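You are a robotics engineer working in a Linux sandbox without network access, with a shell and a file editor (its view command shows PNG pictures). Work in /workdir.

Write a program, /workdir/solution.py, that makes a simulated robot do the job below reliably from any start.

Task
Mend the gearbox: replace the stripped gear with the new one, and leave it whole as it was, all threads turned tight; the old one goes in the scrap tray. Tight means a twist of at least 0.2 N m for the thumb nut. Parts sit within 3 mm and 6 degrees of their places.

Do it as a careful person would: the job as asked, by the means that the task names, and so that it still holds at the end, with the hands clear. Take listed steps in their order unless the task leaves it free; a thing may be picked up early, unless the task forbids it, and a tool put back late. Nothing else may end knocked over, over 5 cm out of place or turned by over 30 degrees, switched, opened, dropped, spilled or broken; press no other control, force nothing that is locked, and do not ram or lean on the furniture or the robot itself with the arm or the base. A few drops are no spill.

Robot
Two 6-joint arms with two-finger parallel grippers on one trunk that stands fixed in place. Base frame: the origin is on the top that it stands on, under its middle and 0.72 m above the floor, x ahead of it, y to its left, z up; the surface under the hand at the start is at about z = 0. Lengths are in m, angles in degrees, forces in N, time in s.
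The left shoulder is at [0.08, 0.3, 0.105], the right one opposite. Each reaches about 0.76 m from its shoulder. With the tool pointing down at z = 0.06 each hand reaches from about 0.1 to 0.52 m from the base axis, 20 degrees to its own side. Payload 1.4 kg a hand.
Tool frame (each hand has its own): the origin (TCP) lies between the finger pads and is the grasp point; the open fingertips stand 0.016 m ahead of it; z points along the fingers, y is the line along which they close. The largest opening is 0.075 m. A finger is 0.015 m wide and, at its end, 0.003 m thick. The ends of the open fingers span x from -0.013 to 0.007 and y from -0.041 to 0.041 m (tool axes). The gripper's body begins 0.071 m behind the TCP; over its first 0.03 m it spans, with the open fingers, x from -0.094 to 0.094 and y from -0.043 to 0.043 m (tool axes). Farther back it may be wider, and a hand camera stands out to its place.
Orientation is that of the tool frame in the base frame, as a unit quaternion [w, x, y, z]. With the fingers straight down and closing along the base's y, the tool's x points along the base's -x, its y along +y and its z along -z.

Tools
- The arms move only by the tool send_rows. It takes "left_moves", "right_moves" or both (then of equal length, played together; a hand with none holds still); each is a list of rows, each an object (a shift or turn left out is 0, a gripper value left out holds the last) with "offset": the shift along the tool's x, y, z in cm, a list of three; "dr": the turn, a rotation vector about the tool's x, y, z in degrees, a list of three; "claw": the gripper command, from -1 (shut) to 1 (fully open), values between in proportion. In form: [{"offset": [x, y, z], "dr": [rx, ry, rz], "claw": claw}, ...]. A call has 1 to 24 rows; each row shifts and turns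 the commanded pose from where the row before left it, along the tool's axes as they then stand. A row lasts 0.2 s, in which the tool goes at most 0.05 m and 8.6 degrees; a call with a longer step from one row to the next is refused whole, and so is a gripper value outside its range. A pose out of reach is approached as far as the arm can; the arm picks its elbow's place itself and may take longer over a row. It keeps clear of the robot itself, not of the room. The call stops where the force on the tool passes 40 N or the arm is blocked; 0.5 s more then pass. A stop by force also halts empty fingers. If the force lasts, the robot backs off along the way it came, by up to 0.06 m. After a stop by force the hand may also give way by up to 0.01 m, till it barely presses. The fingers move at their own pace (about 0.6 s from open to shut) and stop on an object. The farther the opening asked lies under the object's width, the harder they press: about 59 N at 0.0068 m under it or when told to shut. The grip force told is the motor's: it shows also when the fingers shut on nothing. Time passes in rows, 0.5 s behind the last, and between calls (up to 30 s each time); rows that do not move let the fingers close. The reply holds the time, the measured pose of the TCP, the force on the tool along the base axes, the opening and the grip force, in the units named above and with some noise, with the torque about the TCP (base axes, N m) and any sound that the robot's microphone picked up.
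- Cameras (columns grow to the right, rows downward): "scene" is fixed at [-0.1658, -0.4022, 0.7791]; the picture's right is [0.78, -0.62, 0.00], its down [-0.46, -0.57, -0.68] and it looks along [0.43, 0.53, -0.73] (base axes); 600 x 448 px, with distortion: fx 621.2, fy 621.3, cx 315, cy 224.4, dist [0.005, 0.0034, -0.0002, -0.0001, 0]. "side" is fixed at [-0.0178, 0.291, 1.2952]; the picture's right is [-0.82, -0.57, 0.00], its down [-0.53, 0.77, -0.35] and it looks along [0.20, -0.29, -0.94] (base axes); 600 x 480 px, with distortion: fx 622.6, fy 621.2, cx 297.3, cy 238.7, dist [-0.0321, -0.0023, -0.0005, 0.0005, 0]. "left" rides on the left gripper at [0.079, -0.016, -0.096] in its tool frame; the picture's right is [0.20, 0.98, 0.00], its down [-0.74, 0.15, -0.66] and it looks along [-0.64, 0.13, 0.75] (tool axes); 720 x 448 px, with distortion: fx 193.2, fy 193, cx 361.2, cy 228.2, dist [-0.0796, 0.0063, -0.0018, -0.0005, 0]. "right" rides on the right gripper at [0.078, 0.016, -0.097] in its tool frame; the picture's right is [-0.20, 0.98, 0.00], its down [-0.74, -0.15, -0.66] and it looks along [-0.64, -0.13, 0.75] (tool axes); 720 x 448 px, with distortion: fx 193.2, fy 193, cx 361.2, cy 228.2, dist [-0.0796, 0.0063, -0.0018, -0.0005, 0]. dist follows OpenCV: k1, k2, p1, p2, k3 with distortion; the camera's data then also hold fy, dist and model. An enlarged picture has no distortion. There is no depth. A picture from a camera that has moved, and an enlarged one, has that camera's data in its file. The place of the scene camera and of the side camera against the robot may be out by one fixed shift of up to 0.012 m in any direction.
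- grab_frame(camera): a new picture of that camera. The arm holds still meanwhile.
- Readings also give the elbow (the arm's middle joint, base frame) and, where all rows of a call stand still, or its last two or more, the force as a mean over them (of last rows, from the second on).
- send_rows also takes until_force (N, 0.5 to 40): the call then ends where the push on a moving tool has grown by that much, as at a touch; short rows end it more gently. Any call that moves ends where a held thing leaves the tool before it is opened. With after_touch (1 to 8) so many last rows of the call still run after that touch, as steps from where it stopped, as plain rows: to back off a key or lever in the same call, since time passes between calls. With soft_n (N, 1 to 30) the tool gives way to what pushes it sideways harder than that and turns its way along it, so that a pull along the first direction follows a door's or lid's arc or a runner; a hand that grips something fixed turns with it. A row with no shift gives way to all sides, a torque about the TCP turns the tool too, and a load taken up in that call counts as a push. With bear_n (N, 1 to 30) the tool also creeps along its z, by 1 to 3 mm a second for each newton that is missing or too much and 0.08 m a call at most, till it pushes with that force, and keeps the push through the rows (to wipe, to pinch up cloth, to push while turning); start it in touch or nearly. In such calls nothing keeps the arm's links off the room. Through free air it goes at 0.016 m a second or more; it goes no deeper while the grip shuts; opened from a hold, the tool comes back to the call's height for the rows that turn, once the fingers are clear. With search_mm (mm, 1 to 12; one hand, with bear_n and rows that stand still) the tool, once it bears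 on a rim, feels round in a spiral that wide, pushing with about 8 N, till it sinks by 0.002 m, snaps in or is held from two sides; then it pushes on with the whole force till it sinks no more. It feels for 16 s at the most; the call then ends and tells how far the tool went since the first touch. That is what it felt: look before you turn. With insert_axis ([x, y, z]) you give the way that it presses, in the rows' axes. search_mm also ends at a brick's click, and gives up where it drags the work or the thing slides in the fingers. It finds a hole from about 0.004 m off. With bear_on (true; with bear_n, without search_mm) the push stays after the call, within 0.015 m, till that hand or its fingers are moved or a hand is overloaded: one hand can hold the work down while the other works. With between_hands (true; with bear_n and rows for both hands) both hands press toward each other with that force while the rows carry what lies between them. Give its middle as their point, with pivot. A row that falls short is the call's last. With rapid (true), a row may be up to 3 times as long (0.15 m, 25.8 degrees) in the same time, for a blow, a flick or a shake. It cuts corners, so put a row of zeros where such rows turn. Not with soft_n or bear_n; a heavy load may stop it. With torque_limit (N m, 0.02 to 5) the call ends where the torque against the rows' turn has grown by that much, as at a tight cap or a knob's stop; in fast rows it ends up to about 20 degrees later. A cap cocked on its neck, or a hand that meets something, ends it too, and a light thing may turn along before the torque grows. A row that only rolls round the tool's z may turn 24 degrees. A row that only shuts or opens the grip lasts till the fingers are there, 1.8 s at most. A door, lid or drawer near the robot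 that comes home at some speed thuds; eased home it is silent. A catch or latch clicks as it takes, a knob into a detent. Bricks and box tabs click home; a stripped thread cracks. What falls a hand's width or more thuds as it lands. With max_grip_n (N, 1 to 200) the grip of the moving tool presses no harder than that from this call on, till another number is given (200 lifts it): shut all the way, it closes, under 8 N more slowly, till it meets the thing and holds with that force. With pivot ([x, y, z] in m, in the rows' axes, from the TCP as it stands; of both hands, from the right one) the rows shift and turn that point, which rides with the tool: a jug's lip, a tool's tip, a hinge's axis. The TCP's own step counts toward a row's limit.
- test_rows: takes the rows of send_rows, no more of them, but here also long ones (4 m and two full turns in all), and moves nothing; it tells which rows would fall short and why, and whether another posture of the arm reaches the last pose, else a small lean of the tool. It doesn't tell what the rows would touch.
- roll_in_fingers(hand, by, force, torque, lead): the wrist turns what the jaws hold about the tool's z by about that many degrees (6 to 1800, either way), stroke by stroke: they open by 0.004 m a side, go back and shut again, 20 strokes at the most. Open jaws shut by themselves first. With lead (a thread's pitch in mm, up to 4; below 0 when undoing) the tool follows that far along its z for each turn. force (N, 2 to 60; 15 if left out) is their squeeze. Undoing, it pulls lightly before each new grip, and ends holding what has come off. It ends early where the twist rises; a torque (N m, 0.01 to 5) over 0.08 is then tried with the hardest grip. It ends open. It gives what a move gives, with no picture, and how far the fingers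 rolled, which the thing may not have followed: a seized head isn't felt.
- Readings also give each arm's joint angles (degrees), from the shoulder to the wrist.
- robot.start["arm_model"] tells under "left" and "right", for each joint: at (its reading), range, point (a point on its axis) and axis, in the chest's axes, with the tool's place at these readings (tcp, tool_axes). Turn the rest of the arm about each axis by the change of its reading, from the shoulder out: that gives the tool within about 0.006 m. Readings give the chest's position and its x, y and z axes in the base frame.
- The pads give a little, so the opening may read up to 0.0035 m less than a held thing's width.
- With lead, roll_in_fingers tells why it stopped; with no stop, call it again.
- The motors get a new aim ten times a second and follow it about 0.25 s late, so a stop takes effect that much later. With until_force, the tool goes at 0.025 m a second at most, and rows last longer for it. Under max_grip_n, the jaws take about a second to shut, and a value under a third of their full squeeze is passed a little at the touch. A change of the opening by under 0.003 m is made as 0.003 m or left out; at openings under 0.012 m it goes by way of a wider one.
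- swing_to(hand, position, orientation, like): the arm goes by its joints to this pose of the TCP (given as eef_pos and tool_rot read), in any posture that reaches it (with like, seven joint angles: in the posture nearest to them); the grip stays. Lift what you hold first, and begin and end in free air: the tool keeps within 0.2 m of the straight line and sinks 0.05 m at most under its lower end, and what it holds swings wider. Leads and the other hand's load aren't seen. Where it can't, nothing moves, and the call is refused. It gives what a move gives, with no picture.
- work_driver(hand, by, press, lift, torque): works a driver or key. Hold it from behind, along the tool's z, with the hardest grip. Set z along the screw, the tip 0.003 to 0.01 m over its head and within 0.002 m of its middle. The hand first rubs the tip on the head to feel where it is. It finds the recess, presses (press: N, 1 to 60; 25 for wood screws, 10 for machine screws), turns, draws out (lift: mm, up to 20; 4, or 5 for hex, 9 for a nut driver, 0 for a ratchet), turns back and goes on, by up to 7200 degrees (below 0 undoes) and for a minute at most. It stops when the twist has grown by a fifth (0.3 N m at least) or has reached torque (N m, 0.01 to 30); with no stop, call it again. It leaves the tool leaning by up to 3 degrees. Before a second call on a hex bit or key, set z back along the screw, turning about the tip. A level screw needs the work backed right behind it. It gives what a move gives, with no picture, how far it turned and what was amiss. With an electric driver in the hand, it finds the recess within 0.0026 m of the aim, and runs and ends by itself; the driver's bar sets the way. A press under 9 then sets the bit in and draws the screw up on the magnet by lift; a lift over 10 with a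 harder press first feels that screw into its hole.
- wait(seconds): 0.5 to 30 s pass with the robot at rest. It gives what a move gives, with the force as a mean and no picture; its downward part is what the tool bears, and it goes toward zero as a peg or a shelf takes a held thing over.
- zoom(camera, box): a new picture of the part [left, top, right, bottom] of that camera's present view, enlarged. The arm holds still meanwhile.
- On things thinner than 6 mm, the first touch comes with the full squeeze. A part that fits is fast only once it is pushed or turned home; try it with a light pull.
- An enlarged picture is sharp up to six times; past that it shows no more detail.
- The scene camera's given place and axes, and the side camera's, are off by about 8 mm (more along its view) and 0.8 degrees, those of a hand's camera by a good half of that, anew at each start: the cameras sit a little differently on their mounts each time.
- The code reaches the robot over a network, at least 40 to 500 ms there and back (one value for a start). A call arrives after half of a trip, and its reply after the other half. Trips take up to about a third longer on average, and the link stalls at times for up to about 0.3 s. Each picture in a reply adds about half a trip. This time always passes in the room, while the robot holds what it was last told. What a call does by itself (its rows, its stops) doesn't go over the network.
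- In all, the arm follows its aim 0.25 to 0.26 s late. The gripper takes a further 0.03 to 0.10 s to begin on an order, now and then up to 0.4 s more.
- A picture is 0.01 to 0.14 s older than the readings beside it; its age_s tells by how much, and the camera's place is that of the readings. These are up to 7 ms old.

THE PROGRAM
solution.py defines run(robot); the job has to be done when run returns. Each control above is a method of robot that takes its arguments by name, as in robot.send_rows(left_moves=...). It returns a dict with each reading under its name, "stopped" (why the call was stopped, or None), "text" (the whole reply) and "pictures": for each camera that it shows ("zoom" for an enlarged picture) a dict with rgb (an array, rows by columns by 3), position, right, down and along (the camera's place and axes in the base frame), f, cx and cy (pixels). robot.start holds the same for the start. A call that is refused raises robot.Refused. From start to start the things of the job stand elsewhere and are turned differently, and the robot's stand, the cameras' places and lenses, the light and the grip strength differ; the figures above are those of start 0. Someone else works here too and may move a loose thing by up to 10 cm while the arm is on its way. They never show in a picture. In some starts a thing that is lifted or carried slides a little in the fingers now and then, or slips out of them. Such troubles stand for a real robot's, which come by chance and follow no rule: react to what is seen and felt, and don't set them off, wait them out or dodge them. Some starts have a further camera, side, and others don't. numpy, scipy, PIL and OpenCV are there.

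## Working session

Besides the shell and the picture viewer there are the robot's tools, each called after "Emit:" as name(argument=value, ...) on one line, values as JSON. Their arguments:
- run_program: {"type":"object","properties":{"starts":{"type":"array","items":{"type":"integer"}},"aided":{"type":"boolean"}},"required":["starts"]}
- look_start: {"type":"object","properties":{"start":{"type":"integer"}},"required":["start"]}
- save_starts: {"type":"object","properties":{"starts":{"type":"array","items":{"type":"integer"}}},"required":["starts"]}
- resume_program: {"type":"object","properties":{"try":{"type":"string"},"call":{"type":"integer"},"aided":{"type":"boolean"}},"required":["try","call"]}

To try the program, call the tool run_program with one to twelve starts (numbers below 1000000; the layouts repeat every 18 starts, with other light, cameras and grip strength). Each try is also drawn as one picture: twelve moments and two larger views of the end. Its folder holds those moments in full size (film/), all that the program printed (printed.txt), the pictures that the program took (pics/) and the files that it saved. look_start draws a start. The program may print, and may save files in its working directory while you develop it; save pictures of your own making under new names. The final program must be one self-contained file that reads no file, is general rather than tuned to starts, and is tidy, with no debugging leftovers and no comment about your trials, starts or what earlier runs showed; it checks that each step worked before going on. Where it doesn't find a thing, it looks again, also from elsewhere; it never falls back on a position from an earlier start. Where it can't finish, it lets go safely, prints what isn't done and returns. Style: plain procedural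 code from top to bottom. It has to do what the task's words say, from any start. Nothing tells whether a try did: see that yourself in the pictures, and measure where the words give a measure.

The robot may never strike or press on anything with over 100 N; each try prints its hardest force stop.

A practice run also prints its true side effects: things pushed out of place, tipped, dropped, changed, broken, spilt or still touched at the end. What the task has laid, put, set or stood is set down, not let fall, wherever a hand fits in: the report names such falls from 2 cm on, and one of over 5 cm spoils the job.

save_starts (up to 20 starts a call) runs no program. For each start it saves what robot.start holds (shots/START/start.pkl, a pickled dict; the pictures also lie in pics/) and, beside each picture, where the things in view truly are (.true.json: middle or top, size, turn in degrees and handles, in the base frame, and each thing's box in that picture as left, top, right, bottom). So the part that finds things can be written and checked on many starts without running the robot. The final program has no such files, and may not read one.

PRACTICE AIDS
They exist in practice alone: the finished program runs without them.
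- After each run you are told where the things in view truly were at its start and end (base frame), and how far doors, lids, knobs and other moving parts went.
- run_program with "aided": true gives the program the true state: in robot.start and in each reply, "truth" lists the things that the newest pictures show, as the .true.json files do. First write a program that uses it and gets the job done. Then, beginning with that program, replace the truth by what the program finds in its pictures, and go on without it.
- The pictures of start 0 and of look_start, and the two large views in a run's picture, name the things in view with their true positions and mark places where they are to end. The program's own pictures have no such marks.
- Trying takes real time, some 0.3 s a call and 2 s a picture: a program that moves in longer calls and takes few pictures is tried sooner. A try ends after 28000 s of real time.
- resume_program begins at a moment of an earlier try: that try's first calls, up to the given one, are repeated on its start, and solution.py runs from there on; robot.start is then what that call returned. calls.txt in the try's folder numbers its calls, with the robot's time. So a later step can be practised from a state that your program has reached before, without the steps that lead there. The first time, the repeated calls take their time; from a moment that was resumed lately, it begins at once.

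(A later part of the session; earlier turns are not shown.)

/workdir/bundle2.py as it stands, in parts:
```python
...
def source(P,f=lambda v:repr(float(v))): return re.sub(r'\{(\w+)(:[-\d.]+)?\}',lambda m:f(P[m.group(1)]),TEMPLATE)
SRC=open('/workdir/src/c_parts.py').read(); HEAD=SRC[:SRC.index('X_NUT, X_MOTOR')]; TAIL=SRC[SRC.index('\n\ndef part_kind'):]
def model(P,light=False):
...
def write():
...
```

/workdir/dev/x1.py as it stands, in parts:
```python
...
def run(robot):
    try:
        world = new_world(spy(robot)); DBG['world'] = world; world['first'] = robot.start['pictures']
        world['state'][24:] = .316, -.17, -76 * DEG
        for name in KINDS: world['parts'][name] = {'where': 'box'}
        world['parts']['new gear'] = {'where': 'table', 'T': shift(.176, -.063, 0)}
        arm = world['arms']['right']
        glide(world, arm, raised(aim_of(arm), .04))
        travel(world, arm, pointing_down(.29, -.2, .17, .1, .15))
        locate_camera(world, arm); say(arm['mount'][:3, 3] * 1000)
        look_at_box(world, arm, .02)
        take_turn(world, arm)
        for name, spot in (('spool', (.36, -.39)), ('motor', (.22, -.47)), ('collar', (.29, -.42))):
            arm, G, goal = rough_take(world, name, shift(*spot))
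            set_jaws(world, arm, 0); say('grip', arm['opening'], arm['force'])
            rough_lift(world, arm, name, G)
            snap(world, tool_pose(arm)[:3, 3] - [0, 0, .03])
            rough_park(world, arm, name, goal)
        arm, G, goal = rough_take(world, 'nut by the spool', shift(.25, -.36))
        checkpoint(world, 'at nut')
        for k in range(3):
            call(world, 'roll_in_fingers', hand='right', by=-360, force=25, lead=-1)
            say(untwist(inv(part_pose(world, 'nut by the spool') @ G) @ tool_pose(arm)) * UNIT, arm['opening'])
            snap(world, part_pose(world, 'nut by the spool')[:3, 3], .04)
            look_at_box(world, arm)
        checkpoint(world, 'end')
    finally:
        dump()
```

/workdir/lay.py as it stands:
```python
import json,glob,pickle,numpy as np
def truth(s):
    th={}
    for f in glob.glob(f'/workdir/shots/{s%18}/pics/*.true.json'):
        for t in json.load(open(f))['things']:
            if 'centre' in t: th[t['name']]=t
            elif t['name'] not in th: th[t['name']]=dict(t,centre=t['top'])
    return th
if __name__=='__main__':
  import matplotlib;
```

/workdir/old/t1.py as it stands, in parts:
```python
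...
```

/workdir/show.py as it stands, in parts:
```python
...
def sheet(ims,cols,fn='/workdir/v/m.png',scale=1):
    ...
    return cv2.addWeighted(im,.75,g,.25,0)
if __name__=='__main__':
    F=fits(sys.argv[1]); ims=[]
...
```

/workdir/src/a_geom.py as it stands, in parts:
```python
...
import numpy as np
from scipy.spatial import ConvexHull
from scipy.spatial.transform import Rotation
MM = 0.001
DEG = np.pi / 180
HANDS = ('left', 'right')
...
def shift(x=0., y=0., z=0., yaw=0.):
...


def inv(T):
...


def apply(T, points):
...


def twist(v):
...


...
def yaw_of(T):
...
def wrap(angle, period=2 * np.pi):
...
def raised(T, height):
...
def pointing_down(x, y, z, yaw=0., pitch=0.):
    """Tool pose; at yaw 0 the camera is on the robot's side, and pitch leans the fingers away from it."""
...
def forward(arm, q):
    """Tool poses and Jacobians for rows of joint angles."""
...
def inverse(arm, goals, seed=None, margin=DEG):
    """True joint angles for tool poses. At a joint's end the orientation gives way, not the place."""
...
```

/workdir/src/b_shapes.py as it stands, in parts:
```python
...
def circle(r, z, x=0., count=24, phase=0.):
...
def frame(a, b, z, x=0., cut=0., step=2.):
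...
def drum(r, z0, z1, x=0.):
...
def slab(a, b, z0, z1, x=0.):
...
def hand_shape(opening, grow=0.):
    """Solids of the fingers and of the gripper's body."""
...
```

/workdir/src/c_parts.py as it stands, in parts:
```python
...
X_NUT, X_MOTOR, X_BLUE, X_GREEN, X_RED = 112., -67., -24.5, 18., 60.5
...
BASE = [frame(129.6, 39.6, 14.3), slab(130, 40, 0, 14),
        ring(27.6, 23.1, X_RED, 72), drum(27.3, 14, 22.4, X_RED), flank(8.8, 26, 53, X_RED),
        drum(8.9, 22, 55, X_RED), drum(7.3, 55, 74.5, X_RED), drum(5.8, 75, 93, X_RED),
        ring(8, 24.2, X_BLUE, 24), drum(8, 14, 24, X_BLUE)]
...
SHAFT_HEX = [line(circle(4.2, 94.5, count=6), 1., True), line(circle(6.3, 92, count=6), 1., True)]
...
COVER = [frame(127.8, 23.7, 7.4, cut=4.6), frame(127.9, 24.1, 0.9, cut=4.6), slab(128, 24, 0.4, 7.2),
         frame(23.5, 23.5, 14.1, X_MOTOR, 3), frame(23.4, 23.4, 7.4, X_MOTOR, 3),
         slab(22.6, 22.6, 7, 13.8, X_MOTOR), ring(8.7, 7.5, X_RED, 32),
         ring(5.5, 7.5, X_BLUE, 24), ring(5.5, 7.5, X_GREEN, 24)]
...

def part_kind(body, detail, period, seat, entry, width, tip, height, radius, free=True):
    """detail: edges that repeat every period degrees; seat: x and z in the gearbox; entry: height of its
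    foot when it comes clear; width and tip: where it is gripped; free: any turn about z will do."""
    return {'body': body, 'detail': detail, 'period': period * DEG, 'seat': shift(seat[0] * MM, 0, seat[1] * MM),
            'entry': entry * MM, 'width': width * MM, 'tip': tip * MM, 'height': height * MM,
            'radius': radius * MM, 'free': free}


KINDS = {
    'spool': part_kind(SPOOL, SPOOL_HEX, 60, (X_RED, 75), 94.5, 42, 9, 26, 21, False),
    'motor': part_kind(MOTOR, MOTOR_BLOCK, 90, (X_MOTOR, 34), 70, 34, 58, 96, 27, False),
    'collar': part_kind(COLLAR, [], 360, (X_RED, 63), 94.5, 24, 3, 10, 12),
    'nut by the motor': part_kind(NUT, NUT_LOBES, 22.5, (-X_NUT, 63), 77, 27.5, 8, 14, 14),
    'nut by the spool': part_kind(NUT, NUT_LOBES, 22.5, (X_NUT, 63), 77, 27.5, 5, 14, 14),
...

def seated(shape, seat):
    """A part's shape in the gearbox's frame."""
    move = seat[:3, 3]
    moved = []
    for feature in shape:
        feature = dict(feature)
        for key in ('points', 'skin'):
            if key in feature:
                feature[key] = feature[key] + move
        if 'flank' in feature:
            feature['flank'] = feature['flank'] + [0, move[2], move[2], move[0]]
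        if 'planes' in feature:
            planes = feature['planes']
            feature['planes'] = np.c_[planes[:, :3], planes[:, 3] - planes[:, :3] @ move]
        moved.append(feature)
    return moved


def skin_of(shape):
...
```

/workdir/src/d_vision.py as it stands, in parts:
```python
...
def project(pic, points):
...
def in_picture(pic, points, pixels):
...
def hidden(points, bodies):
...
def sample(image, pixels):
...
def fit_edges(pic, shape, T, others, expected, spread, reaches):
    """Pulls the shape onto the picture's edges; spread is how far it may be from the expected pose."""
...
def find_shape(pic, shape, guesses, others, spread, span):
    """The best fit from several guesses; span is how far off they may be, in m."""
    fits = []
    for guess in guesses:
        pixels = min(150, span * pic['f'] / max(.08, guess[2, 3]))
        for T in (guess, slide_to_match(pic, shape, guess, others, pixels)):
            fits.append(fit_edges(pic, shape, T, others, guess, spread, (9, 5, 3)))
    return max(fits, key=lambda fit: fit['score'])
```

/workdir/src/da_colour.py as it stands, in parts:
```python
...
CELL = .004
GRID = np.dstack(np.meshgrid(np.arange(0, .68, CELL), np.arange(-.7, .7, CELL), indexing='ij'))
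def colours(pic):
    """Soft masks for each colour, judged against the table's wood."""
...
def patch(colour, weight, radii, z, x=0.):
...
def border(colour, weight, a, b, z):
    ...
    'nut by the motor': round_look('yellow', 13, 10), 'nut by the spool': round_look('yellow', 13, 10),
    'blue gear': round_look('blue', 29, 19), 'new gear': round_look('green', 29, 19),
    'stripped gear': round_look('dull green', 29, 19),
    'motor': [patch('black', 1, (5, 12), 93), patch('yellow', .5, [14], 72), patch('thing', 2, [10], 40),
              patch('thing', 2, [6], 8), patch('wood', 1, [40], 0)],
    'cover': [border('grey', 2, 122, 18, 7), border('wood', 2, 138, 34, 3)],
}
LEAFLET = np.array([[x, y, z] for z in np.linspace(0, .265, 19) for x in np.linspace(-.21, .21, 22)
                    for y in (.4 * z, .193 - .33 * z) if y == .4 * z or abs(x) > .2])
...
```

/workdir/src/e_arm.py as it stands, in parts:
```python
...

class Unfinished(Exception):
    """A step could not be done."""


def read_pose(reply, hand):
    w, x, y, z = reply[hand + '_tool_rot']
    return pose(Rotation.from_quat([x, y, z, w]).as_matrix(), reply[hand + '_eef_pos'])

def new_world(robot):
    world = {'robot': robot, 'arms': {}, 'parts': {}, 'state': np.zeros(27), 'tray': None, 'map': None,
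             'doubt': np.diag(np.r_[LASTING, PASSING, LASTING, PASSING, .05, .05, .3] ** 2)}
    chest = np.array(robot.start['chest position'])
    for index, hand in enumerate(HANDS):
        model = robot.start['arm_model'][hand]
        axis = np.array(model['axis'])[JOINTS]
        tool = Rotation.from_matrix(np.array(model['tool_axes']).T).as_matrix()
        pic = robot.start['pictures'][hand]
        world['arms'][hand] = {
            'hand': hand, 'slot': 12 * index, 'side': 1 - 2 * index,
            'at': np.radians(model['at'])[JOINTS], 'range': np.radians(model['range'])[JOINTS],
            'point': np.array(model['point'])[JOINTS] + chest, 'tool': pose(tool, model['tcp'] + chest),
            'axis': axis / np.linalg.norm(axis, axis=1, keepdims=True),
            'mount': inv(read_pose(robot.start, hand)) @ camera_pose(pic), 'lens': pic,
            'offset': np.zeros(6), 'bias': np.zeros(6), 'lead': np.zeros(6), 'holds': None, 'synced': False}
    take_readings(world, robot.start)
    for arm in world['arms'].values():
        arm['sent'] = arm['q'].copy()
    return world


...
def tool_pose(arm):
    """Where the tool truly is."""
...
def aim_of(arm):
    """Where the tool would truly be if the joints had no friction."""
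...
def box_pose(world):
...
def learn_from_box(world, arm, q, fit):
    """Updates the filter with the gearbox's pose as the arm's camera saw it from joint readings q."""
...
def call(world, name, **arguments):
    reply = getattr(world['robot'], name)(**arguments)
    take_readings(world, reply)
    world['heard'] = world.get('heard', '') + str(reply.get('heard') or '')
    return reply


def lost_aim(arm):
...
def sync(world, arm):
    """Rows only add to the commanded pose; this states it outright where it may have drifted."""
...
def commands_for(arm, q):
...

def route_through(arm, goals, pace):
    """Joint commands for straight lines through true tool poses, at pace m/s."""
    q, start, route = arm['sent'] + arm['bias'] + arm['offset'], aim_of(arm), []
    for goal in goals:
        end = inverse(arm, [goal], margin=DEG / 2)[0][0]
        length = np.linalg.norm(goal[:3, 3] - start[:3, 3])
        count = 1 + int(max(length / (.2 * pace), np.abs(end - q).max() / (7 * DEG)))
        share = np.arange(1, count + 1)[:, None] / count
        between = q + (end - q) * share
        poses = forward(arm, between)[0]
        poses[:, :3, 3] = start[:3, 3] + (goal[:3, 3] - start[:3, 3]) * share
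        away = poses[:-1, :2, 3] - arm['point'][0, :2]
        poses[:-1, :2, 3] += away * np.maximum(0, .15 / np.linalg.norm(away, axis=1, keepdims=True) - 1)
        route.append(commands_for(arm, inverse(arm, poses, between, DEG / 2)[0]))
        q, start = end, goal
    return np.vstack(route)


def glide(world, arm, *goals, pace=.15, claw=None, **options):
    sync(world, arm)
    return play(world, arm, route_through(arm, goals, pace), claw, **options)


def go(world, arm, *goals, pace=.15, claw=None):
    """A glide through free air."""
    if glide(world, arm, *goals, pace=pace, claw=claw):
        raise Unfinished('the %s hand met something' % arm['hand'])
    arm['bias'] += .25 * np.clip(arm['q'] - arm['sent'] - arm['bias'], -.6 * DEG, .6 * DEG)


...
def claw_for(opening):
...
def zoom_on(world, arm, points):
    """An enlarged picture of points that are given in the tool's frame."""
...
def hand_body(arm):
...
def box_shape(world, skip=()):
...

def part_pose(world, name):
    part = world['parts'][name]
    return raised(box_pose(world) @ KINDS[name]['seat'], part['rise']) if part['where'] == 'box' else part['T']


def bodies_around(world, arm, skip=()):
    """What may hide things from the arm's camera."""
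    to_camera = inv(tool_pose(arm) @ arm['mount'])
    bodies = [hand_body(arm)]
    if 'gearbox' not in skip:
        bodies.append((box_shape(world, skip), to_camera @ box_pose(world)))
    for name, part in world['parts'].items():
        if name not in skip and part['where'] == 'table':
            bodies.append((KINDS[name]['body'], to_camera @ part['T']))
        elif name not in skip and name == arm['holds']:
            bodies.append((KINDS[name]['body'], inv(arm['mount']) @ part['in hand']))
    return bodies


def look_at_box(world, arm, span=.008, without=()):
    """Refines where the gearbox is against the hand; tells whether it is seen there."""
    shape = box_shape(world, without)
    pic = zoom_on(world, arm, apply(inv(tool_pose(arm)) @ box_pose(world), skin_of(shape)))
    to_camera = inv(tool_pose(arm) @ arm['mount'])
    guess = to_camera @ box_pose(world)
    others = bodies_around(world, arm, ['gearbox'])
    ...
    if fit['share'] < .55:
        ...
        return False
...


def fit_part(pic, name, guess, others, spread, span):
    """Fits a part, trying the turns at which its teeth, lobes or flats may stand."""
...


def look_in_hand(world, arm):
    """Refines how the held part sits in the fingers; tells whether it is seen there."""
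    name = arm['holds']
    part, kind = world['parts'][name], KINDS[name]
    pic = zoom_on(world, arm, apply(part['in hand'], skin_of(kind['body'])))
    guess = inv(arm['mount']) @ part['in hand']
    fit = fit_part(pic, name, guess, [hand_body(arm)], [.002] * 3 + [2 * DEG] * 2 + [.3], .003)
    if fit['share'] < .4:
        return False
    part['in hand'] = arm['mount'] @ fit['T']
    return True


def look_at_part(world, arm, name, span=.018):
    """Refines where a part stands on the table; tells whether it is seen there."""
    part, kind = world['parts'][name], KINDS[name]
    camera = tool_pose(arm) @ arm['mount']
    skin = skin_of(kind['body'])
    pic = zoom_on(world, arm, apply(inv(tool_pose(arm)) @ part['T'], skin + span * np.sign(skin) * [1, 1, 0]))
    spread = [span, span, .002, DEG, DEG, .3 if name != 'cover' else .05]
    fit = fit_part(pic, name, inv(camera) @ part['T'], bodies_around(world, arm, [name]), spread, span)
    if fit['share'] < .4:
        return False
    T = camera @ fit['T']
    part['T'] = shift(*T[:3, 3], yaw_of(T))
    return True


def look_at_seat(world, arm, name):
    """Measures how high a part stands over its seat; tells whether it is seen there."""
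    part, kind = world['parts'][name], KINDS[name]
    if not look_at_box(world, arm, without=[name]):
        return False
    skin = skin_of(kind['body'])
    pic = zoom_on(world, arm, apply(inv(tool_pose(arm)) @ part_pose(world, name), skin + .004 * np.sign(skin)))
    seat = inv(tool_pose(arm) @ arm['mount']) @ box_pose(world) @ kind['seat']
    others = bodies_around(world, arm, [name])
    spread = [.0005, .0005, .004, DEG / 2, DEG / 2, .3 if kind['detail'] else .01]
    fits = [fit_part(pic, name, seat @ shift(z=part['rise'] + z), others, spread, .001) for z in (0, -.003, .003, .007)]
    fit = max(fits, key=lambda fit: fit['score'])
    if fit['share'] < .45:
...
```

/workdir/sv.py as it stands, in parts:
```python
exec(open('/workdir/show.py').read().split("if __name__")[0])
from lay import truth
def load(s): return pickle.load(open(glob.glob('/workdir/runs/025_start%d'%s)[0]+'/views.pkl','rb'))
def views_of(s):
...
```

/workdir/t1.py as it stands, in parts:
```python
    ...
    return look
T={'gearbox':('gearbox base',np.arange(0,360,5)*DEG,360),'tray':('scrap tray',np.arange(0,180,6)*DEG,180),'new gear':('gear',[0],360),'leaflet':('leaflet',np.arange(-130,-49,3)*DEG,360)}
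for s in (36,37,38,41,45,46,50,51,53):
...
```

View /workdir/v/m.png

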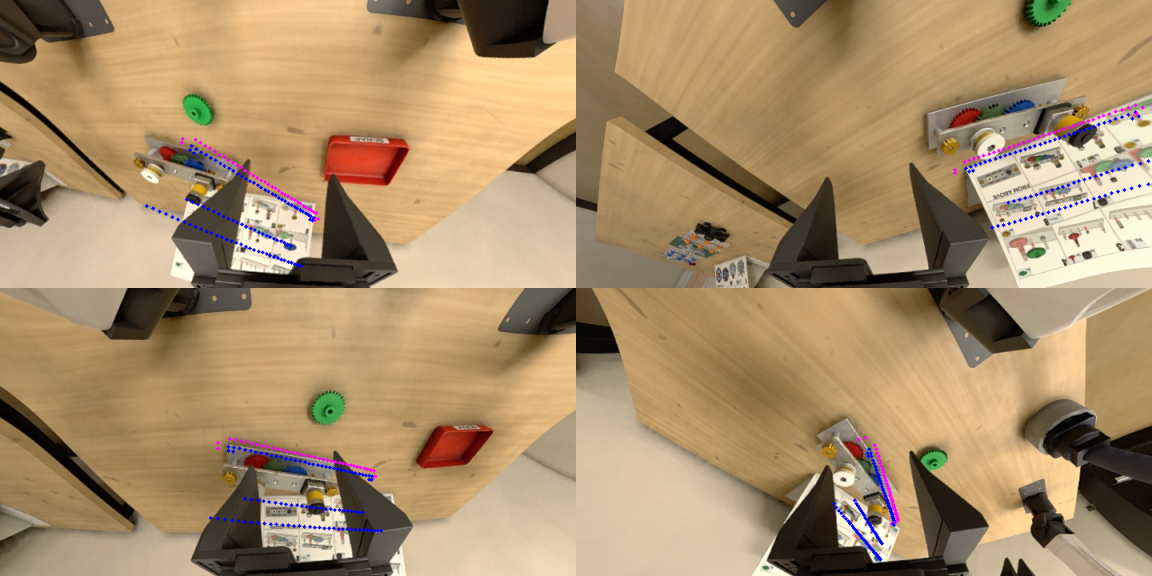

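```bash
cd /workdir; mkdir -p old/v2; cp src/*.py old/v2/; python3 - <<'E'
s=open('src/da_colour.py').read()
a=s.index("LEAFLET = np.array")
s=s[:a]+'''

def open_view(pic, bodies):
    """A mask of the picture's pixels that show none of these bodies."""
    height, width = pic['rgb'].shape[:2]
    pixels = np.dstack(np.meshgrid(np.arange(1.5, width, 4), np.arange(1.5, height, 4)))
    lens = np.array([[pic['f'], 0, pic['cx']], [0, pic.get('fy', pic['f']), pic['cy']], [0, 0, 1]])
    rays = cv2.undistortPoints(pixels.reshape(-1, 1, 2), lens, np.array(pic.get('dist', [0.] * 5)))[:, 0]
    clear = ~hidden(np.c_[rays, np.ones(len(rays))], bodies) & (np.linalg.norm(rays, axis=1) < 2.3)
    return cv2.resize(cv2.erode(clear.reshape(pixels.shape[:2]).astype(np.float32), np.ones((3, 3))), (width, height))


def on_grid(pic, camera, mask, colour, z):
    """A colour's mask laid on the table's grid at height z; where the picture does not tell, it is 0.3."""
    points = apply(inv(camera), np.dstack([GRID, np.full(GRID.shape[:2], z)]))
    pixels = project(pic, points)
    seen = in_picture(pic, points, pixels) * sample(mask, pixels)
    return (.3 + seen * (sample(colours(pic)[colour], pixels) - .3)).astype(np.float32)


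def match_look(pic, camera, mask, look, yaws):
    """How well the look fits at each cell of the grid, at its best yaw; and that yaw."""
    pad = int(max(np.linalg.norm(points[:, :2], axis=1).max() for _, _, points in look) / CELL) + 2
    rows, columns = GRID.shape[:2]
    scores = np.zeros((len(yaws), rows, columns), np.float32)
    for colour, weight, points in look:
        layer = cv2.GaussianBlur(on_grid(pic, camera, mask, colour, points[0, 2]), (0, 0), .5)
        layer = np.pad(layer, pad, constant_values=.3)
        for score, yaw in zip(scores, yaws):
            cells = np.round(apply(shift(yaw=yaw), points)[:, :2] / CELL).astype(int) + pad
            score += weight * np.log(sum(layer[i:i + rows, j:j + columns] for i, j in cells) / len(cells) + .03)
    return np.exp(scores.max(0) / sum(weight for _, weight, _ in look)), yaws[scores.argmax(0)]
'''
s=s.replace("""    'cover': [border('grey', 2, 122, 18, 7), border('wood', 2, 138, 34, 3)],
}
""","""    'cover': [border('grey', 2, 122, 18, 7), border('wood', 2, 138, 34, 3), patch('black', .2, [10], 3, X_MOTOR)],
}
YAWS = {'gearbox': np.arange(0, 360, 5), 'tray': np.arange(0, 180, 6), 'leaflet': np.arange(-140, -39, 3),
        'cover': np.arange(0, 180, 4)}
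""").replace(", patch('black', .2, [10], 3, X_MOTOR)","")
open('src/da_colour.py','w').write(s)

s=open('src/c_parts.py').read()
s=s.replace('''

def part_kind(''','''
TRAY = np.vstack([frame(75, 55, z, step=8.)['points'] for z in (10, 30)])
LEAFLET = np.array([[x, y, z] for z in np.linspace(0, .265, 19) for x in np.linspace(-.21, .21, 22)
                    for y in ([.4 * z, .193 - .33 * z] if abs(x) > .2 else [.4 * z])])


def part_kind(''',1)
open('src/c_parts.py','w').write(s)

s=open('src/d_vision.py').read()
s=s.replace("""            fits.append(fit_edges(pic, shape, T, others, guess, spread, (9, 5, 3)))
""","""            fits.append(fit_edges(pic, shape, T, others, guess, spread, (9, 5, 3)))
        if span > .02:
            fits.append(fit_edges(pic, shape, T, others, guess, spread, (26, 15, 9, 5, 3)))
""")
open('src/d_vision.py','w').write(s)

s=open('src/e_arm.py').read()
s=s.replace('''class Unfinished(Exception):
    """A step could not be done."""
''','''class Unfinished(Exception):
    """The job cannot be carried on."""


class Setback(Exception):
    """A step has failed, and may be tried anew."""
''')
s=s.replace("""    world = {'robot': robot, 'arms': {}, 'parts': {}, 'state': np.zeros(27), 'tray': None, 'map': None,
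""","""    world = {'robot': robot, 'arms': {}, 'parts': {}, 'state': np.zeros(27), 'heard': '',
             'gearbox': 'lost', 'tray': None, 'leaflet': None, 'free': None, 'kept for cover': None,
""")
s=s.replace("""    chest = np.array(robot.start""","""    for name in KINDS:
        world['parts'][name] = {'where': 'lost' if name == 'new gear' else 'box', 'rise': 0., 'spin': 0.,
                                'T': shift(.25), 'home': False}
    chest = np.array(robot.start""")
s=s.replace("""    world['heard'] = world.get('heard', '') + str(reply.get('heard') or '')
    return reply
""","""    world['heard'] += str(reply.get('heard') or '')
    for arm in world['arms'].values():
        held = arm['holds']
        if held and (arm['opening'] < KINDS[held]['width'] - .008 or 'left the tool' in str(reply['stopped'])):
            lost_aim(arm)
            drop_from_hand(world, arm)
    return reply


def drop_from_hand(world, arm):
    name, arm['holds'] = arm['holds'], None
    part = world['parts'][name]
    part['where'], part['T'] = 'lost', tool_pose(arm) @ part['in hand']
    raise Setback('the %s has left the fingers' % name)
""")
s=s.replace("raise Unfinished('the %s hand met something' % arm['hand'])","raise Setback('the %s hand has met something' % arm['hand'])")
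a=s.index("def look_at_box("); b=s.index("def fit_part(")
s=s[:a]+'''def look_at_box(world, arm, without=(), widen=True, guess=None):
    """Refines where the gearbox is against the hand; tells whether it is seen there."""
    shape, box = box_shape(world, without), box_pose(world) if guess is None else guess
    pic = zoom_on(world, arm, apply(inv(tool_pose(arm)) @ box, skin_of(shape)))
    expected = inv(tool_pose(arm) @ arm['mount']) @ box
    others = bodies_around(world, arm, ['gearbox'])
    others += [(KINDS[name]['body'], expected @ raised(KINDS[name]['seat'], world['parts'][name]['rise']))
               for name in without]
    span = .008 if widen else .003
    fit = find_shape(pic, shape, [expected], others, [span] * 3 + [4 * span] * 3, span)
    if widen and fit['share'] < .6:
        guesses = [expected @ shift(yaw=angle * DEG) for angle in (0, -4, 4, -8, 8)]
        fit = max(fit, find_shape(pic, shape, guesses, others, [.02] * 3 + [.1] * 3, .03), key=lambda f: f['good'])
    if fit['share'] < .45 or fit['good'] < 80:
        return False
    learn_from_box(world, arm, arm['q'], fit)
    return True


def check_box(world, arm):
    if not look_at_box(world, arm):
        world['gearbox'] = 'lost'
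        raise Setback('the gearbox is not where it was')


'''+s[b:]
a=s.index("def look_in_hand(");
s=s[:a]+'''def look_in_hand(world, arm):
    """Refines how the held part sits in the fingers; tells whether it is seen there."""
    name = arm['holds']
    part, kind = world['parts'][name], KINDS[name]
    skin = skin_of(kind['body'])
    pic = zoom_on(world, arm, apply(part['in hand'], skin))
    guess = inv(arm['mount']) @ part['in hand']
    fit = fit_part(pic, name, guess, [hand_body(arm)], [.002] * 3 + [2 * DEG] * 2 + [.3], .003)
    if fit['share'] < .6:
        slid = [inv(arm['mount']) @ twist([0, 0, z, 0, angle * DEG, 0]) @ part['in hand']
                for z in (0, .004) for angle in (0, -8, 8)]
        fits = [fit_part(pic, name, T, [hand_body(arm)], [.004] * 3 + [6 * DEG] * 2 + [.3], .008) for T in slid]
        fit = max(fits + [fit], key=lambda fit: fit['score'])
    if fit['share'] < .4:
        return False
    part['in hand'] = arm['mount'] @ fit['T']
    return True


def look_at_part(world, arm, name, span=.018):
    """Refines where a part stands on the table; tells whether it is seen there."""
    part, kind = world['parts'][name], KINDS[name]
    camera = tool_pose(arm) @ arm['mount']
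    skin = skin_of(kind['body'])
    pic = zoom_on(world, arm, apply(inv(tool_pose(arm)) @ part['T'], skin + span * np.sign(skin) * [1, 1, 0]))
    spread = [span, span, .003, DEG, DEG, .3 if name != 'cover' else .05]
    fit = fit_part(pic, name, inv(camera) @ part['T'], bodies_around(world, arm, [name]), spread, span)
    if fit['share'] < .45:
        return False
    T = camera @ fit['T']
    part['T'] = shift(*T[:3, 3], yaw_of(T))
    return True


def look_at_seat(world, arm, name, rises=(0, -.003, .003, .007)):
    """Measures how high a part stands over its seat; tells whether it is seen there."""
    part, kind = world['parts'][name], KINDS[name]
    if not look_at_box(world, arm, [name], name != 'cover') and name != 'cover':
        return False
    seat = box_pose(world) @ kind['seat'] @ shift(yaw=part['spin'])
    skin = skin_of(kind['body'])
    skin = skin + .004 * np.sign(skin) + [0, 0, part['rise']]
    pic = zoom_on(world, arm, apply(inv(tool_pose(arm)) @ seat, np.vstack([skin, skin + [0, 0, max(rises)]])))
    seat = inv(tool_pose(arm) @ arm['mount']) @ seat
    others = bodies_around(world, arm, [name])
    spread = [.0005, .0005, .004, DEG / 2, DEG / 2, .3 if kind['detail'] else .01]
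    fits = [fit_part(pic, name, seat @ shift(z=part['rise'] + z), others, spread, .001) for z in rises]
    fit = max(fits, key=lambda fit: fit['score'])
    if fit['share'] < .45:
        return False
    part['rise'] = (inv(seat) @ fit['T'])[2, 3]
    say('rise', name, part['rise'] * 1000, fit['share'])
    return True


def shaft_turn(world, arm):
    """The turn at which the output shaft's flats stand, if they are seen."""
    shaft = box_pose(world) @ shift(X_RED * MM)
    pic = zoom_on(world, arm, apply(inv(tool_pose(arm)) @ shaft, np.vstack([circle(.015, .07), circle(.015, .1)])))
    guess = inv(tool_pose(arm) @ arm['mount']) @ shaft
    fit = find_shape(pic, SHAFT_HEX + [drum(5.4, 75, 92)], [guess @ shift(yaw=k * 10 * DEG) for k in range(6)],
                     bodies_around(world, arm, ['gearbox']), [.001] * 3 + [.002] * 2 + [.3], .001)
    return yaw_of(inv(guess) @ fit['T']) if fit['share'] > .4 else None
'''
open('src/e_arm.py','w').write(s)
E
cat > src/f_plan.py <<'E'


# ---------------------------------------------------------------- planning

FIXTURES = np.vstack([circle(r * MM, z, x) + [0, y, 0]
                      for x, y, r, top in ((0, 0, 50, .06), (0, 0, 30, .4), (.06, .3, 55, .1), (.06, -.3, 55, .1))
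                      for z in np.arange(0, top + .01, .02)])
HOPELESS = 60


def known_things(world):
    """Points on each thing whose place is known."""
    things = {}
    if world['gearbox'] == 'found':
        things['gearbox'] = apply(box_pose(world), skin_of(BASE))
    for name, part in world['parts'].items():
        if part['where'] == 'table' or part['where'] == 'box' and world['gearbox'] == 'found':
            things[name] = apply(part_pose(world, name), skin_of(KINDS[name]['body']))
    for name, points in (('tray', TRAY), ('leaflet', LEAFLET)):
        if world[name] is not None:
            things[name] = apply(world[name], points)
    return things


def obstacles(world, skip=()):
    return np.vstack([FIXTURES] + [points for name, points in known_things(world).items() if name not in skip])


def clearance(T, shape, points):
    """How far the shape's solids are at least from the points."""
    local = apply(inv(T), points[np.linalg.norm(points[:, :2] - T[:2, 3], axis=1) < .17])
    return min((local @ feature['planes'][:, :3].T + feature['planes'][:, 3]).max(1).min(initial=.1)
               for feature in shape if 'planes' in feature)


def whole_hand(opening):
    return hand_shape(opening) + [slab(36, 38, -150, -68, 88)]


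def grasp_pose(name, yaw, pitch):
    """The tool's pose in the part's frame."""
    height = KINDS[name]['tip'] + .004 + .004 * abs(np.sin(pitch))
    return pointing_down(0, 0, height, yaw, pitch) @ shift(0 if name in NUTS else -.001, 0, -.012)


def pose_costs(arm, name, poses, lift, points):
    """The cost of holding the part with the tool at each of these poses, and up to lift above them."""
    cost = np.zeros(len(poses))
    for height in (0, lift):
        q, error = inverse(arm, raised(poses, height), margin=DEG)
        q = q - arm['offset']
        spare = np.minimum(q - arm['range'][:, 0], arm['range'][:, 1] - q).min(1) / DEG
        cost += np.maximum(0, 6 - spare) ** 2 / 8 + 3 * np.linalg.norm(error[:, 3:], axis=1) / DEG
        cost += 1e3 * (np.linalg.norm(error[:, :3], axis=1) > .001) + np.maximum(0, 35 - q[:, 2] / DEG) / 4
    hand = whole_hand(KINDS[name]['width'] + .016)
    for i in np.flatnonzero(cost < HOPELESS):
        gap = clearance(poses[i], hand, points) / MM
        cost[i] += max(0, 8 - gap) ** 2 / 12 + 1e3 * (gap < 0)
        near = points[:, 2] > .135
        cost[i] += max(0, 25 - clearance(poses[i], hand, points[near]) / MM) ** 2 / 40
    return cost + 5 * np.linalg.norm(poses[:, :2, 3] - arm['point'][0, :2], axis=1)


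def in_box(T):
    return T[2, 3] > .01


def end_costs(world, arm, name, T, grasps):
    """The cost of each grasp where the part is taken or put, at T."""
    kind, poses = KINDS[name], T @ np.array(grasps)
    if np.linalg.norm(T[:2, 3] - arm['point'][0, :2]) > .56:
        return np.full(len(poses), 1e3)
    if not in_box(T):
        return pose_costs(arm, name, poses, .03, obstacles(world, [name]))
    if name in NUTS:
        return np.full(len(poses), 20 / (np.ptp(stroke_of(world, arm, name)) + .01))
    lift = kind['entry'] - kind['seat'][2, 3] + .012
    across = 1.5 * (poses[:, :2, 0] @ box_pose(world)[:2, 0]) ** 2
    return pose_costs(arm, name, poses, lift, obstacles(world, [name])) + across


def over_nut(world, name, yaw, rise=None):
    foot = raised(box_pose(world) @ KINDS[name]['seat'], world['parts'][name]['rise'] if rise is None else rise)
    return pointing_down(*foot[:3, 3], yaw) @ shift(-.001, 0, -KINDS[name]['tip'] - .016)


def stroke_of(world, arm, name):
    """The widest span of tool turns over which the arm can work the nut."""
    away = (box_pose(world) @ KINDS[name]['seat'])[:2, 3] - arm['point'][0, :2]
    yaws = np.arctan2(away[1], away[0]) + np.arange(-130, 131, 4) * DEG
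    poses = np.array([over_nut(world, name, yaw, 0.) for yaw in yaws])
    error = inverse(arm, raised(poses, .007), margin=1.5 * DEG)[1]
    hand, points = whole_hand(.036), obstacles(world, [name])
    tall = points[points[:, 2] > .135]
    fine = (np.linalg.norm(error[:, :3], axis=1) < .0005) & (np.linalg.norm(error[:, 3:], axis=1) < DEG)
    fine &= np.array([clearance(T, hand, points) > .001 and clearance(T, hand, tall) > .015 for T in poses])
    ends = np.flatnonzero(np.diff(np.r_[0, fine, 0])).reshape(-1, 2)
    return max(((yaws[a], yaws[b - 1]) for a, b in ends), key=np.ptp, default=(0, 0))


def spin_costs(name, goal, spins):
    """The cost of putting the part at goal turned by these spins."""
    kind = KINDS[name]
    if name == 'cover':
        return np.where(np.abs(wrap(spins)) < DEG, 0, 1e3)
    if kind['free'] or not in_box(goal):
        return .3 * np.abs(wrap(spins))
    return np.where(np.abs(wrap(spins, kind['period'])) < DEG, 6. * (np.abs(wrap(spins)) > DEG), 1e3)


def plan_move(world, name, start, goal, hands=HANDS, known=None):
    """The best way to carry a part from start to goal, as (cost, arm, grasp). known keeps the ends' costs."""
    yaws = np.arange(0, 360, 180 if name == 'cover' else 10) * DEG
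    known = {} if known is None else known
    best = (np.inf, None, None)
    for pitch in [0] if name in NUTS else [0, 6, -6, 12, -12, 20, 28]:
        grasps = [grasp_pose(name, yaw, pitch * DEG) for yaw in yaws]
        for hand in hands:
            cost = abs(pitch) / 3 + spin_costs(name, goal, yaws[None] - yaws[:, None])
            for T, shape in ((start, (-1, 1)), (goal, (1, -1))):
                key = hand, pitch, T.tobytes()
                if cost.min() < min(best[0] - 2, HOPELESS) and key not in known:
                    known[key] = end_costs(world, world['arms'][hand], name, T, grasps)
                cost = cost + known.get(key, np.full(1, 1e3)).reshape(shape)
            if cost.min() < best[0]:
                best = (cost.min(), world['arms'][hand], grasps[cost.min(1).argmin()])
    return best


def plan_put(world, arm, goal):
    """The goal, turned as the arm best reaches it with the part as it is held."""
    name = arm['holds']
    spins = np.arange(0, 360, 10) * DEG
    grasps = [shift(yaw=spin) @ inv(world['parts'][name]['in hand']) for spin in spins]
    cost = end_costs(world, arm, name, goal, grasps) + spin_costs(name, goal, spins)
    return goal @ shift(yaw=spins[cost.argmin()])


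def free_spots(world, name, hands):
    """Places on the table where the part could stand, within these arms' reach, the handiest first."""
    kind, start = KINDS[name], part_pose(world, name)
    cells = GRID[::3, ::3].reshape(-1, 2)
    reach = np.array([np.linalg.norm(cells - world['arms'][hand]['point'][0, :2], axis=1) for hand in hands])
    usable = ((reach > .16) & (reach < .46)).all(0) & (cells[:, 0] > .09)
    cells, reach = cells[usable], reach[:, usable].max(0)
    things = known_things(world)
    things['stand'] = FIXTURES
    if world['kept for cover'] is not None and name != 'cover':
        things['kept'] = apply(world['kept for cover'], skin_of(COVER))
    things.pop(name, None)
    wishes = {'leaflet': .1, 'motor': .075, 'gearbox': .05, 'new gear': .045}
    room = cv2.distanceTransform(world['free'].astype(np.uint8), cv2.DIST_L2, 5) * CELL
    trees = {other: cKDTree(points[:, :2]) for other, points in things.items()}
    spots = []
    for yaw in np.arange(0, 360, 15) * DEG if name == 'cover' else [0]:
        spine = np.outer(np.linspace(-.11, .11, 9) if name == 'cover' else [0], [np.cos(yaw), np.sin(yaw)])
        points, radius = cells[:, None] + spine, .028 if name == 'cover' else kind['radius']
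        index = np.round((points - GRID[0, 0]) / CELL).astype(int).clip(0, np.array(room.shape) - 1)
        cost = 1e3 * (room[index[..., 0], index[..., 1]].min(1) < radius + .008)
        cost += 12 * np.linalg.norm(cells - start[:2, 3], axis=1) + 60 * np.maximum(0, reach - .36)
        cost += 60 * np.maximum(0, .2 - reach) + (name == 'cover') * abs(wrap(yaw - yaw_of(start)))
        for other, tree in trees.items():
            gap = tree.query(points)[0].min(1) - radius
            wish = max(wishes.get(other, .035), .085 * (name == 'motor'))
            cost += 1e3 * (gap < .4 * wish) + 12 * np.maximum(0, 1 - gap / wish) ** 2
        spots += [(cost[i], shift(*cells[i], 0, yaw)) for i in np.flatnonzero(cost < 1e3)]
    chosen = []
    for cost, T in sorted(spots, key=lambda spot: spot[0]):
        if all(np.abs(T - other)[:2] @ [.03, .03, 0, 1] @ [1, 1] > .04 for _, other in chosen):
            chosen.append((cost, T))
            if len(chosen) == 8:
                break
    return chosen


def plan_parking(world, name, onward=None, hands=HANDS):
    """The best way to stand a part on the table, as (cost, arm, grasp, spot); onward is where it goes next."""
    start, known, best = part_pose(world, name), {}, (np.inf, None, None, None)
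    for reaching in [[hand] for hand in hands] if onward is None else [HANDS]:
        for cost, spot in free_spots(world, name, reaching):
            if cost < best[0]:
                move, arm, grasp = plan_move(world, name, start, spot, hands if onward is not None else reaching, known)
                cost += move if onward is None else move + plan_move(world, name, spot, onward, HANDS, known)[0]
                best = min(best, (cost, arm, grasp, spot), key=lambda plan: plan[0])
    return best


def way_clearance(world, arm, ends, opening, points):
    """How near the hand, or what it holds, comes to anything between two poses."""
    q = inverse(arm, ends, margin=DEG / 2)[0]
    count = 2 + int(max(np.linalg.norm(ends[1][:3, 3] - ends[0][:3, 3]) / .015, np.ptp(q, axis=0).max() / (8 * DEG)))
    poses = forward(arm, on_the_way(arm, *q, *ends, np.linspace(0, 1, count)[:, None]))[0]
    hand, name = whole_hand(opening), arm['holds']
    gaps = [clearance(T, hand, points) for T in poses]
    if name:
        gaps += [clearance(T @ world['parts'][name]['in hand'], KINDS[name]['body'], points) for T in poses]
    return min(gaps)


def travel(world, arm, goal, opening=None, lowest=0., halt=False):
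    """Up, across and down to the goal, as low as the way is clear; with halt it ends over the goal."""
    arm['synced'] = False
    sync(world, arm)
    start, points = aim_of(arm), obstacles(world)
    tops = np.arange(max(start[2, 3] - .03 * (start[2, 3] > .16), goal[2, 3], lowest), .27, .008)
    best = (-np.inf, None)
    for top in tops if len(tops) else [start[2, 3]]:
        ends = [raised(T, max(0, top - T[2, 3])) for T in (start, goal)]
        gap = way_clearance(world, arm, ends, max(arm['opening'], opening or 0), points)
        best = max(best, (gap - .05 * top, ends), key=lambda way: way[0])
        if gap > .017:
            break
    stops = best[1] + [goal] * (not halt)
    stops = [T for before, T in zip([start] + stops, stops) if np.abs(T - before).max() > .002] or [stops[-1]]
    say('travel', best[0] * 1000, best[1][1][:3, 3] * 1000)
    go(world, arm, *stops, claw=None if opening is None else claw_for(opening))


def rest_pose(arm):
    return pointing_down(.2, .4 * arm['side'], .18, .5 * arm['side'])


def take_turn(world, arm):
    """Gets the other arm out of the way."""
    for other in world['arms'].values():
        if other is not arm and np.linalg.norm(aim_of(other)[:3, 3] - rest_pose(other)[:3, 3]) > .03:
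            travel(world, other, rest_pose(other))
E
python3 - <<'E'
s=open('/workdir/src/e_arm.py').read()
a=s.index("def route_through("); b=s.index("def glide(")
s=s[:a]+'''def on_the_way(arm, q0, q1, start, goal, share):
    """True joint angles along a straight line, which bends round the arm's own foot."""
    between = q0 + (q1 - q0) * share
    poses = forward(arm, between)[0]
    poses[:, :3, 3] = start[:3, 3] + (goal[:3, 3] - start[:3, 3]) * share
    away = poses[:-1, :2, 3] - arm['point'][0, :2]
    poses[:-1, :2, 3] += away * np.maximum(0, .13 / np.linalg.norm(away, axis=1, keepdims=True) - 1)
    return inverse(arm, poses, between, DEG / 2)[0]


def route_through(arm, goals, pace):
    """Joint commands for straight lines through true tool poses, at pace m/s."""
    q, start, route = arm['sent'] + arm['bias'] + arm['offset'], aim_of(arm), []
    for goal in goals:
        end = inverse(arm, [goal], margin=DEG / 2)[0][0]
        length = np.linalg.norm(goal[:3, 3] - start[:3, 3])
        count = 1 + int(max(length / (.2 * pace), np.abs(end - q).max() / (7 * DEG)))
        share = np.arange(1, count + 1)[:, None] / count
        route.append(commands_for(arm, on_the_way(arm, q, end, start, goal, share)))
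        q, start = end, goal
    return np.vstack(route)


'''+s[b:]
s=s.replace("""    part = world['parts'][name]
    return raised(box_pose(world) @ KINDS[name]['seat'], part['rise']) if part['where'] == 'box' else part['T']
""","""    part = world['parts'][name]
    return raised(seat_pose(world, name), part['rise']) if part['where'] == 'box' else part['T']
""").replace("""def part_pose(world, name):""","""def seat_pose(world, name):
    return box_pose(world) @ KINDS[name]['seat'] @ shift(yaw=world['parts'][name]['spin'])


def part_pose(world, name):""").replace("seat = box_pose(world) @ kind['seat'] @ shift(yaw=part['spin'])","seat = seat_pose(world, name)")
s=s.replace("    if 'gearbox' not in skip:","    if 'gearbox' not in skip and world['gearbox'] == 'found':")
open('/workdir/src/e_arm.py','w').write(s)
s=open('/workdir/src/a_geom.py').read()
s=s.replace("import ConvexHull","import ConvexHull, cKDTree")
open('/workdir/src/a_geom.py','w').write(s)
s=open('/workdir/src/c_parts.py').read()
s=s.replace("""

def seated(""","""NUTS = ('nut by the motor', 'nut by the spool')


def seated(""",1)
open('/workdir/src/c_parts.py','w').write(s)
E
cat > plansim.py <<'E'
"""offline planning on the true layouts"""
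exec(open('/workdir/show.py').read().split("if __name__")[0])
from lay import truth
import time
def say(*a): pass
LEAF={4:(.52,-.108,-92),8:(.58,-.1,-90),9:(.538,.025,-93)}
def true_world(s):
    class R: start=pickle.load(open('/workdir/shots/%d/start.pkl'%s,'rb'))
    w=new_world(R); t=truth(s); P=lambda n: shift(*t[n]['centre'][:2],0,t[n]['yaw']*DEG)
    w['state'][24:]=*t['gearbox base']['centre'][:2],t['gearbox base']['yaw']*DEG; w['gearbox']='found'
    w['tray']=P('scrap tray'); w['leaflet']=(shift(*LEAF[s][:2],0,LEAF[s][2]*DEG) if s in LEAF else P('leaflet'))@shift(0,-.0965)
    w['parts']['new gear'].update(where='table',T=P('gear'))
    w['free']=(np.abs(GRID[...,1])<.56)&(GRID[...,0]>.06)&(GRID[...,0]<.6)
    return w
def draw(w,extra):
    im=np.full((260,600,3),235,np.uint8); px=lambda p:(int(300-p[1]*450),int(255-p[0]*450))
    for p in np.vstack([obstacles(w)]+extra): cv2.circle(im,px(p),1,(0,0,int(min(255,p[2]*2000))),-1)
    return im
ims=[]
for s in map(int,sys.argv[1:]):
    w=true_world(s); t0=time.time(); out=[]; extra=[]
    f=lambda n,c,a,G:'%s %s%.0f/%d'%(n.split()[-1][:3] if n[:3]=='nut' else n[:4],a['hand'][0].upper() if a else '-',c,round(np.degrees(np.arcsin(-G[2,0]))) if a else 0)
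    w['kept for cover']=None
    hold={n:w['parts'][n]['where'] for n in list(KINDS)[:5]}
    for n in hold: w['parts'][n]['where']='lost'
    w['kept for cover']=plan_parking(w,'cover')[3]
    for n in hold: w['parts'][n]['where']='box'
    for n in list(KINDS)[:8]:
        c,a,G,spot=plan_parking(w,n); out.append(f(n,c,a,G))
        if n in NUTS and a: out[-1]+='(%d)'%(np.ptp(stroke_of(w,a,n))/DEG)
        if a: w['parts'][n].update(where='table',T=spot)
        if n=='cover': w['kept for cover']=None
    for n,goal in (('stripped gear',raised(w['tray'],.004)),('new gear',seat_pose(w,'new gear'))):
        c,a,G=plan_move(w,n,part_pose(w,n),goal); out.append(f(n,c,a,G))
        if c>25:
            c,a,G,spot=plan_parking(w,n,goal); out.append('via:'+f(n,c,a,G))
            if a: extra.append(apply(spot,circle(.03,.2)))
        if n[0]=='s': w['parts'][n].update(where='table',T=goal)
    print(s,' | '.join(out),'%.0fs'%(time.time()-t0),flush=True)
    ims.append(draw(w,extra)); cv2.putText(ims[-1],str(s),(5,20),0,.7,(255,0,0),2)
sheet(ims,3,'/workdir/v/plan%s.png'%sys.argv[1],scale=.75)
E
export OMP_NUM_THREADS=1; (python3 plansim.py 0 1 2 3 4 5 6 7 8 & python3 plansim.py 9 10 11 12 13 14 15 16 17; wait) 2>&1 | sort -n
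```

```text
0 spoo R6/0 | moto L10/-6 | coll R6/0 | mot L8/0(243) | spo R8/0(243) | cove R13/12 | spac R7/0 | blue L8/0 | stri R7/0 | new  R4/0 17s
1 spoo L4/0 | moto L6/0 | coll L4/0 | mot L7/0(243) | spo L10/0(252) | cove L7/0 | spac L6/0 | blue L7/0 | stri L3/0 | new  L4/0 13s
2 spoo R4/0 | moto L6/0 | coll R5/0 | mot L8/0(252) | spo R8/0(243) | cove L7/0 | spac L5/0 | blue L6/0 | stri L4/0 | new  R4/0 12s
3 spoo R4/0 | moto L9/0 | coll R4/0 | mot L7/0(243) | spo R7/0(252) | cove R6/0 | spac R5/0 | blue R7/0 | stri L4/0 | new  R3/0 11s
4 spoo R4/0 | moto R8/0 | coll R5/0 | mot R8/0(243) | spo R9/0(243) | cove R7/0 | spac R5/0 | blue R6/0 | stri R13/-12 | new  R3/0 12s
5 spoo L5/0 | moto L9/0 | coll L5/0 | mot L7/0(243) | spo R11/0(160) | cove R9/0 | spac R6/0 | blue L8/0 | stri L3/0 | new  R3/0 12s
6 spoo R4/0 | moto L8/0 | coll R5/0 | mot L7/0(243) | spo R8/0(252) | cove R7/0 | spac L6/0 | blue R7/0 | stri L4/0 | new  R3/0 17s
7 spoo R4/0 | moto L8/0 | coll R4/0 | mot L8/0(243) | spo R7/0(252) | cove L7/0 | spac R6/0 | blue R6/0 | stri L3/0 | new  R3/0 13s
8 spoo R5/0 | moto L11/-6 | coll R5/0 | mot L17/0(88) | spo R8/0(243) | cove L6/0 | spac L6/0 | blue L7/0 | stri L4/0 | new  L7/0 16s
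9 spoo R4/0 | moto R9/-6 | coll R5/0 | mot L7/0(243) | spo R9/0(252) | cove R6/0 | spac R7/0 | blue L7/0 | stri L5/0 | new  R4/0 11s
10 spoo R4/0 | moto L7/0 | coll R4/0 | mot L7/0(243) | spo R8/0(252) | cove L9/0 | spac R6/0 | blue L6/0 | stri L3/0 | new  R3/0 16s
11 spoo R5/0 | moto L10/0 | coll R5/0 | mot L8/0(243) | spo R7/0(243) | cove L8/0 | spac L6/0 | blue L6/0 | stri L4/0 | new  R4/0 12s
12 spoo R4/0 | moto R10/-6 | coll R4/0 | mot L7/0(243) | spo R8/0(243) | cove R7/0 | spac R6/0 | blue R6/0 | stri L12/-12 | new  R3/0 13s
13 spoo R5/0 | moto L8/0 | coll R4/0 | mot L8/0(243) | spo R7/0(243) | cove L7/0 | spac R6/0 | blue L7/0 | stri L3/0 | new  R3/0 10s
14 spoo R4/0 | moto R9/-6 | coll R4/0 | mot R16/0(92) | spo R7/0(243) | cove R8/0 | spac R5/0 | blue R7/0 | stri R1002/0 | via:stri R11/0 | new  R3/0 11s
15 spoo L4/0 | moto L5/0 | coll L4/0 | mot L7/0(260) | spo L9/0(243) | cove L7/0 | spac L6/0 | blue L6/0 | stri L3/0 | new  L4/0 12s
16 spoo L5/0 | moto L7/0 | coll L5/0 | mot L7/0(252) | spo R7/0(243) | cove L6/0 | spac L6/0 | blue R7/0 | stri L3/0 | new  R5/0 16s
17 spoo L4/0 | moto L6/0 | coll L4/0 | mot L8/0(243) | spo L8/0(252) | cove L8/0 | spac L5/0 | blue L7/0 | stri L3/0 | new  L4/0 10s
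```

View /workdir/v/plan0.png

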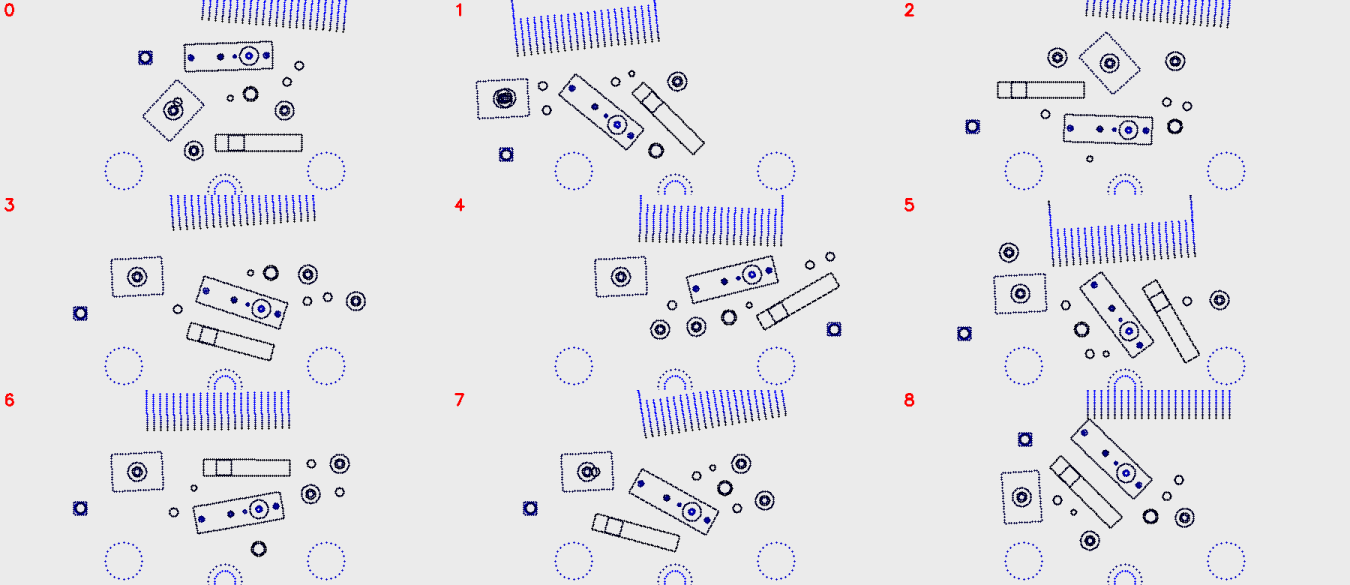

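```bash
cd /workdir
python3 - <<'E'
exec(open('/workdir/sv.py').read())
ims=[]
for s in (36,41,50,51,46,53):
    V,w=views_of(s); acc=np.zeros(GRID.shape[:2]+(3,)); n=np.zeros(GRID.shape[:2])+1e-6
    for v in V:
        m=open_view(v['pic'],v['hiding']); P=apply(inv(v['camera']),np.dstack([GRID,0*n])); px=project(v['pic'],P)
        k=in_picture(v['pic'],P,px)*sample(m,px)/np.linalg.norm(P,axis=2)**6
        acc+=sample(v['pic']['rgb'],px)*k[...,None]; n+=k
    im=(acc/n[...,None]).astype(np.uint8).copy()
    for y in (-.55,0,.55): im[:,int((y+.7)/CELL)]=(255,0,255)
    for x in (.1,.5): im[int(x/CELL)]=(255,0,255)
    ims.append(im[::-1,::-1])
sheet(ims,3,scale=1.2)
E
```

```text
(no output)
```

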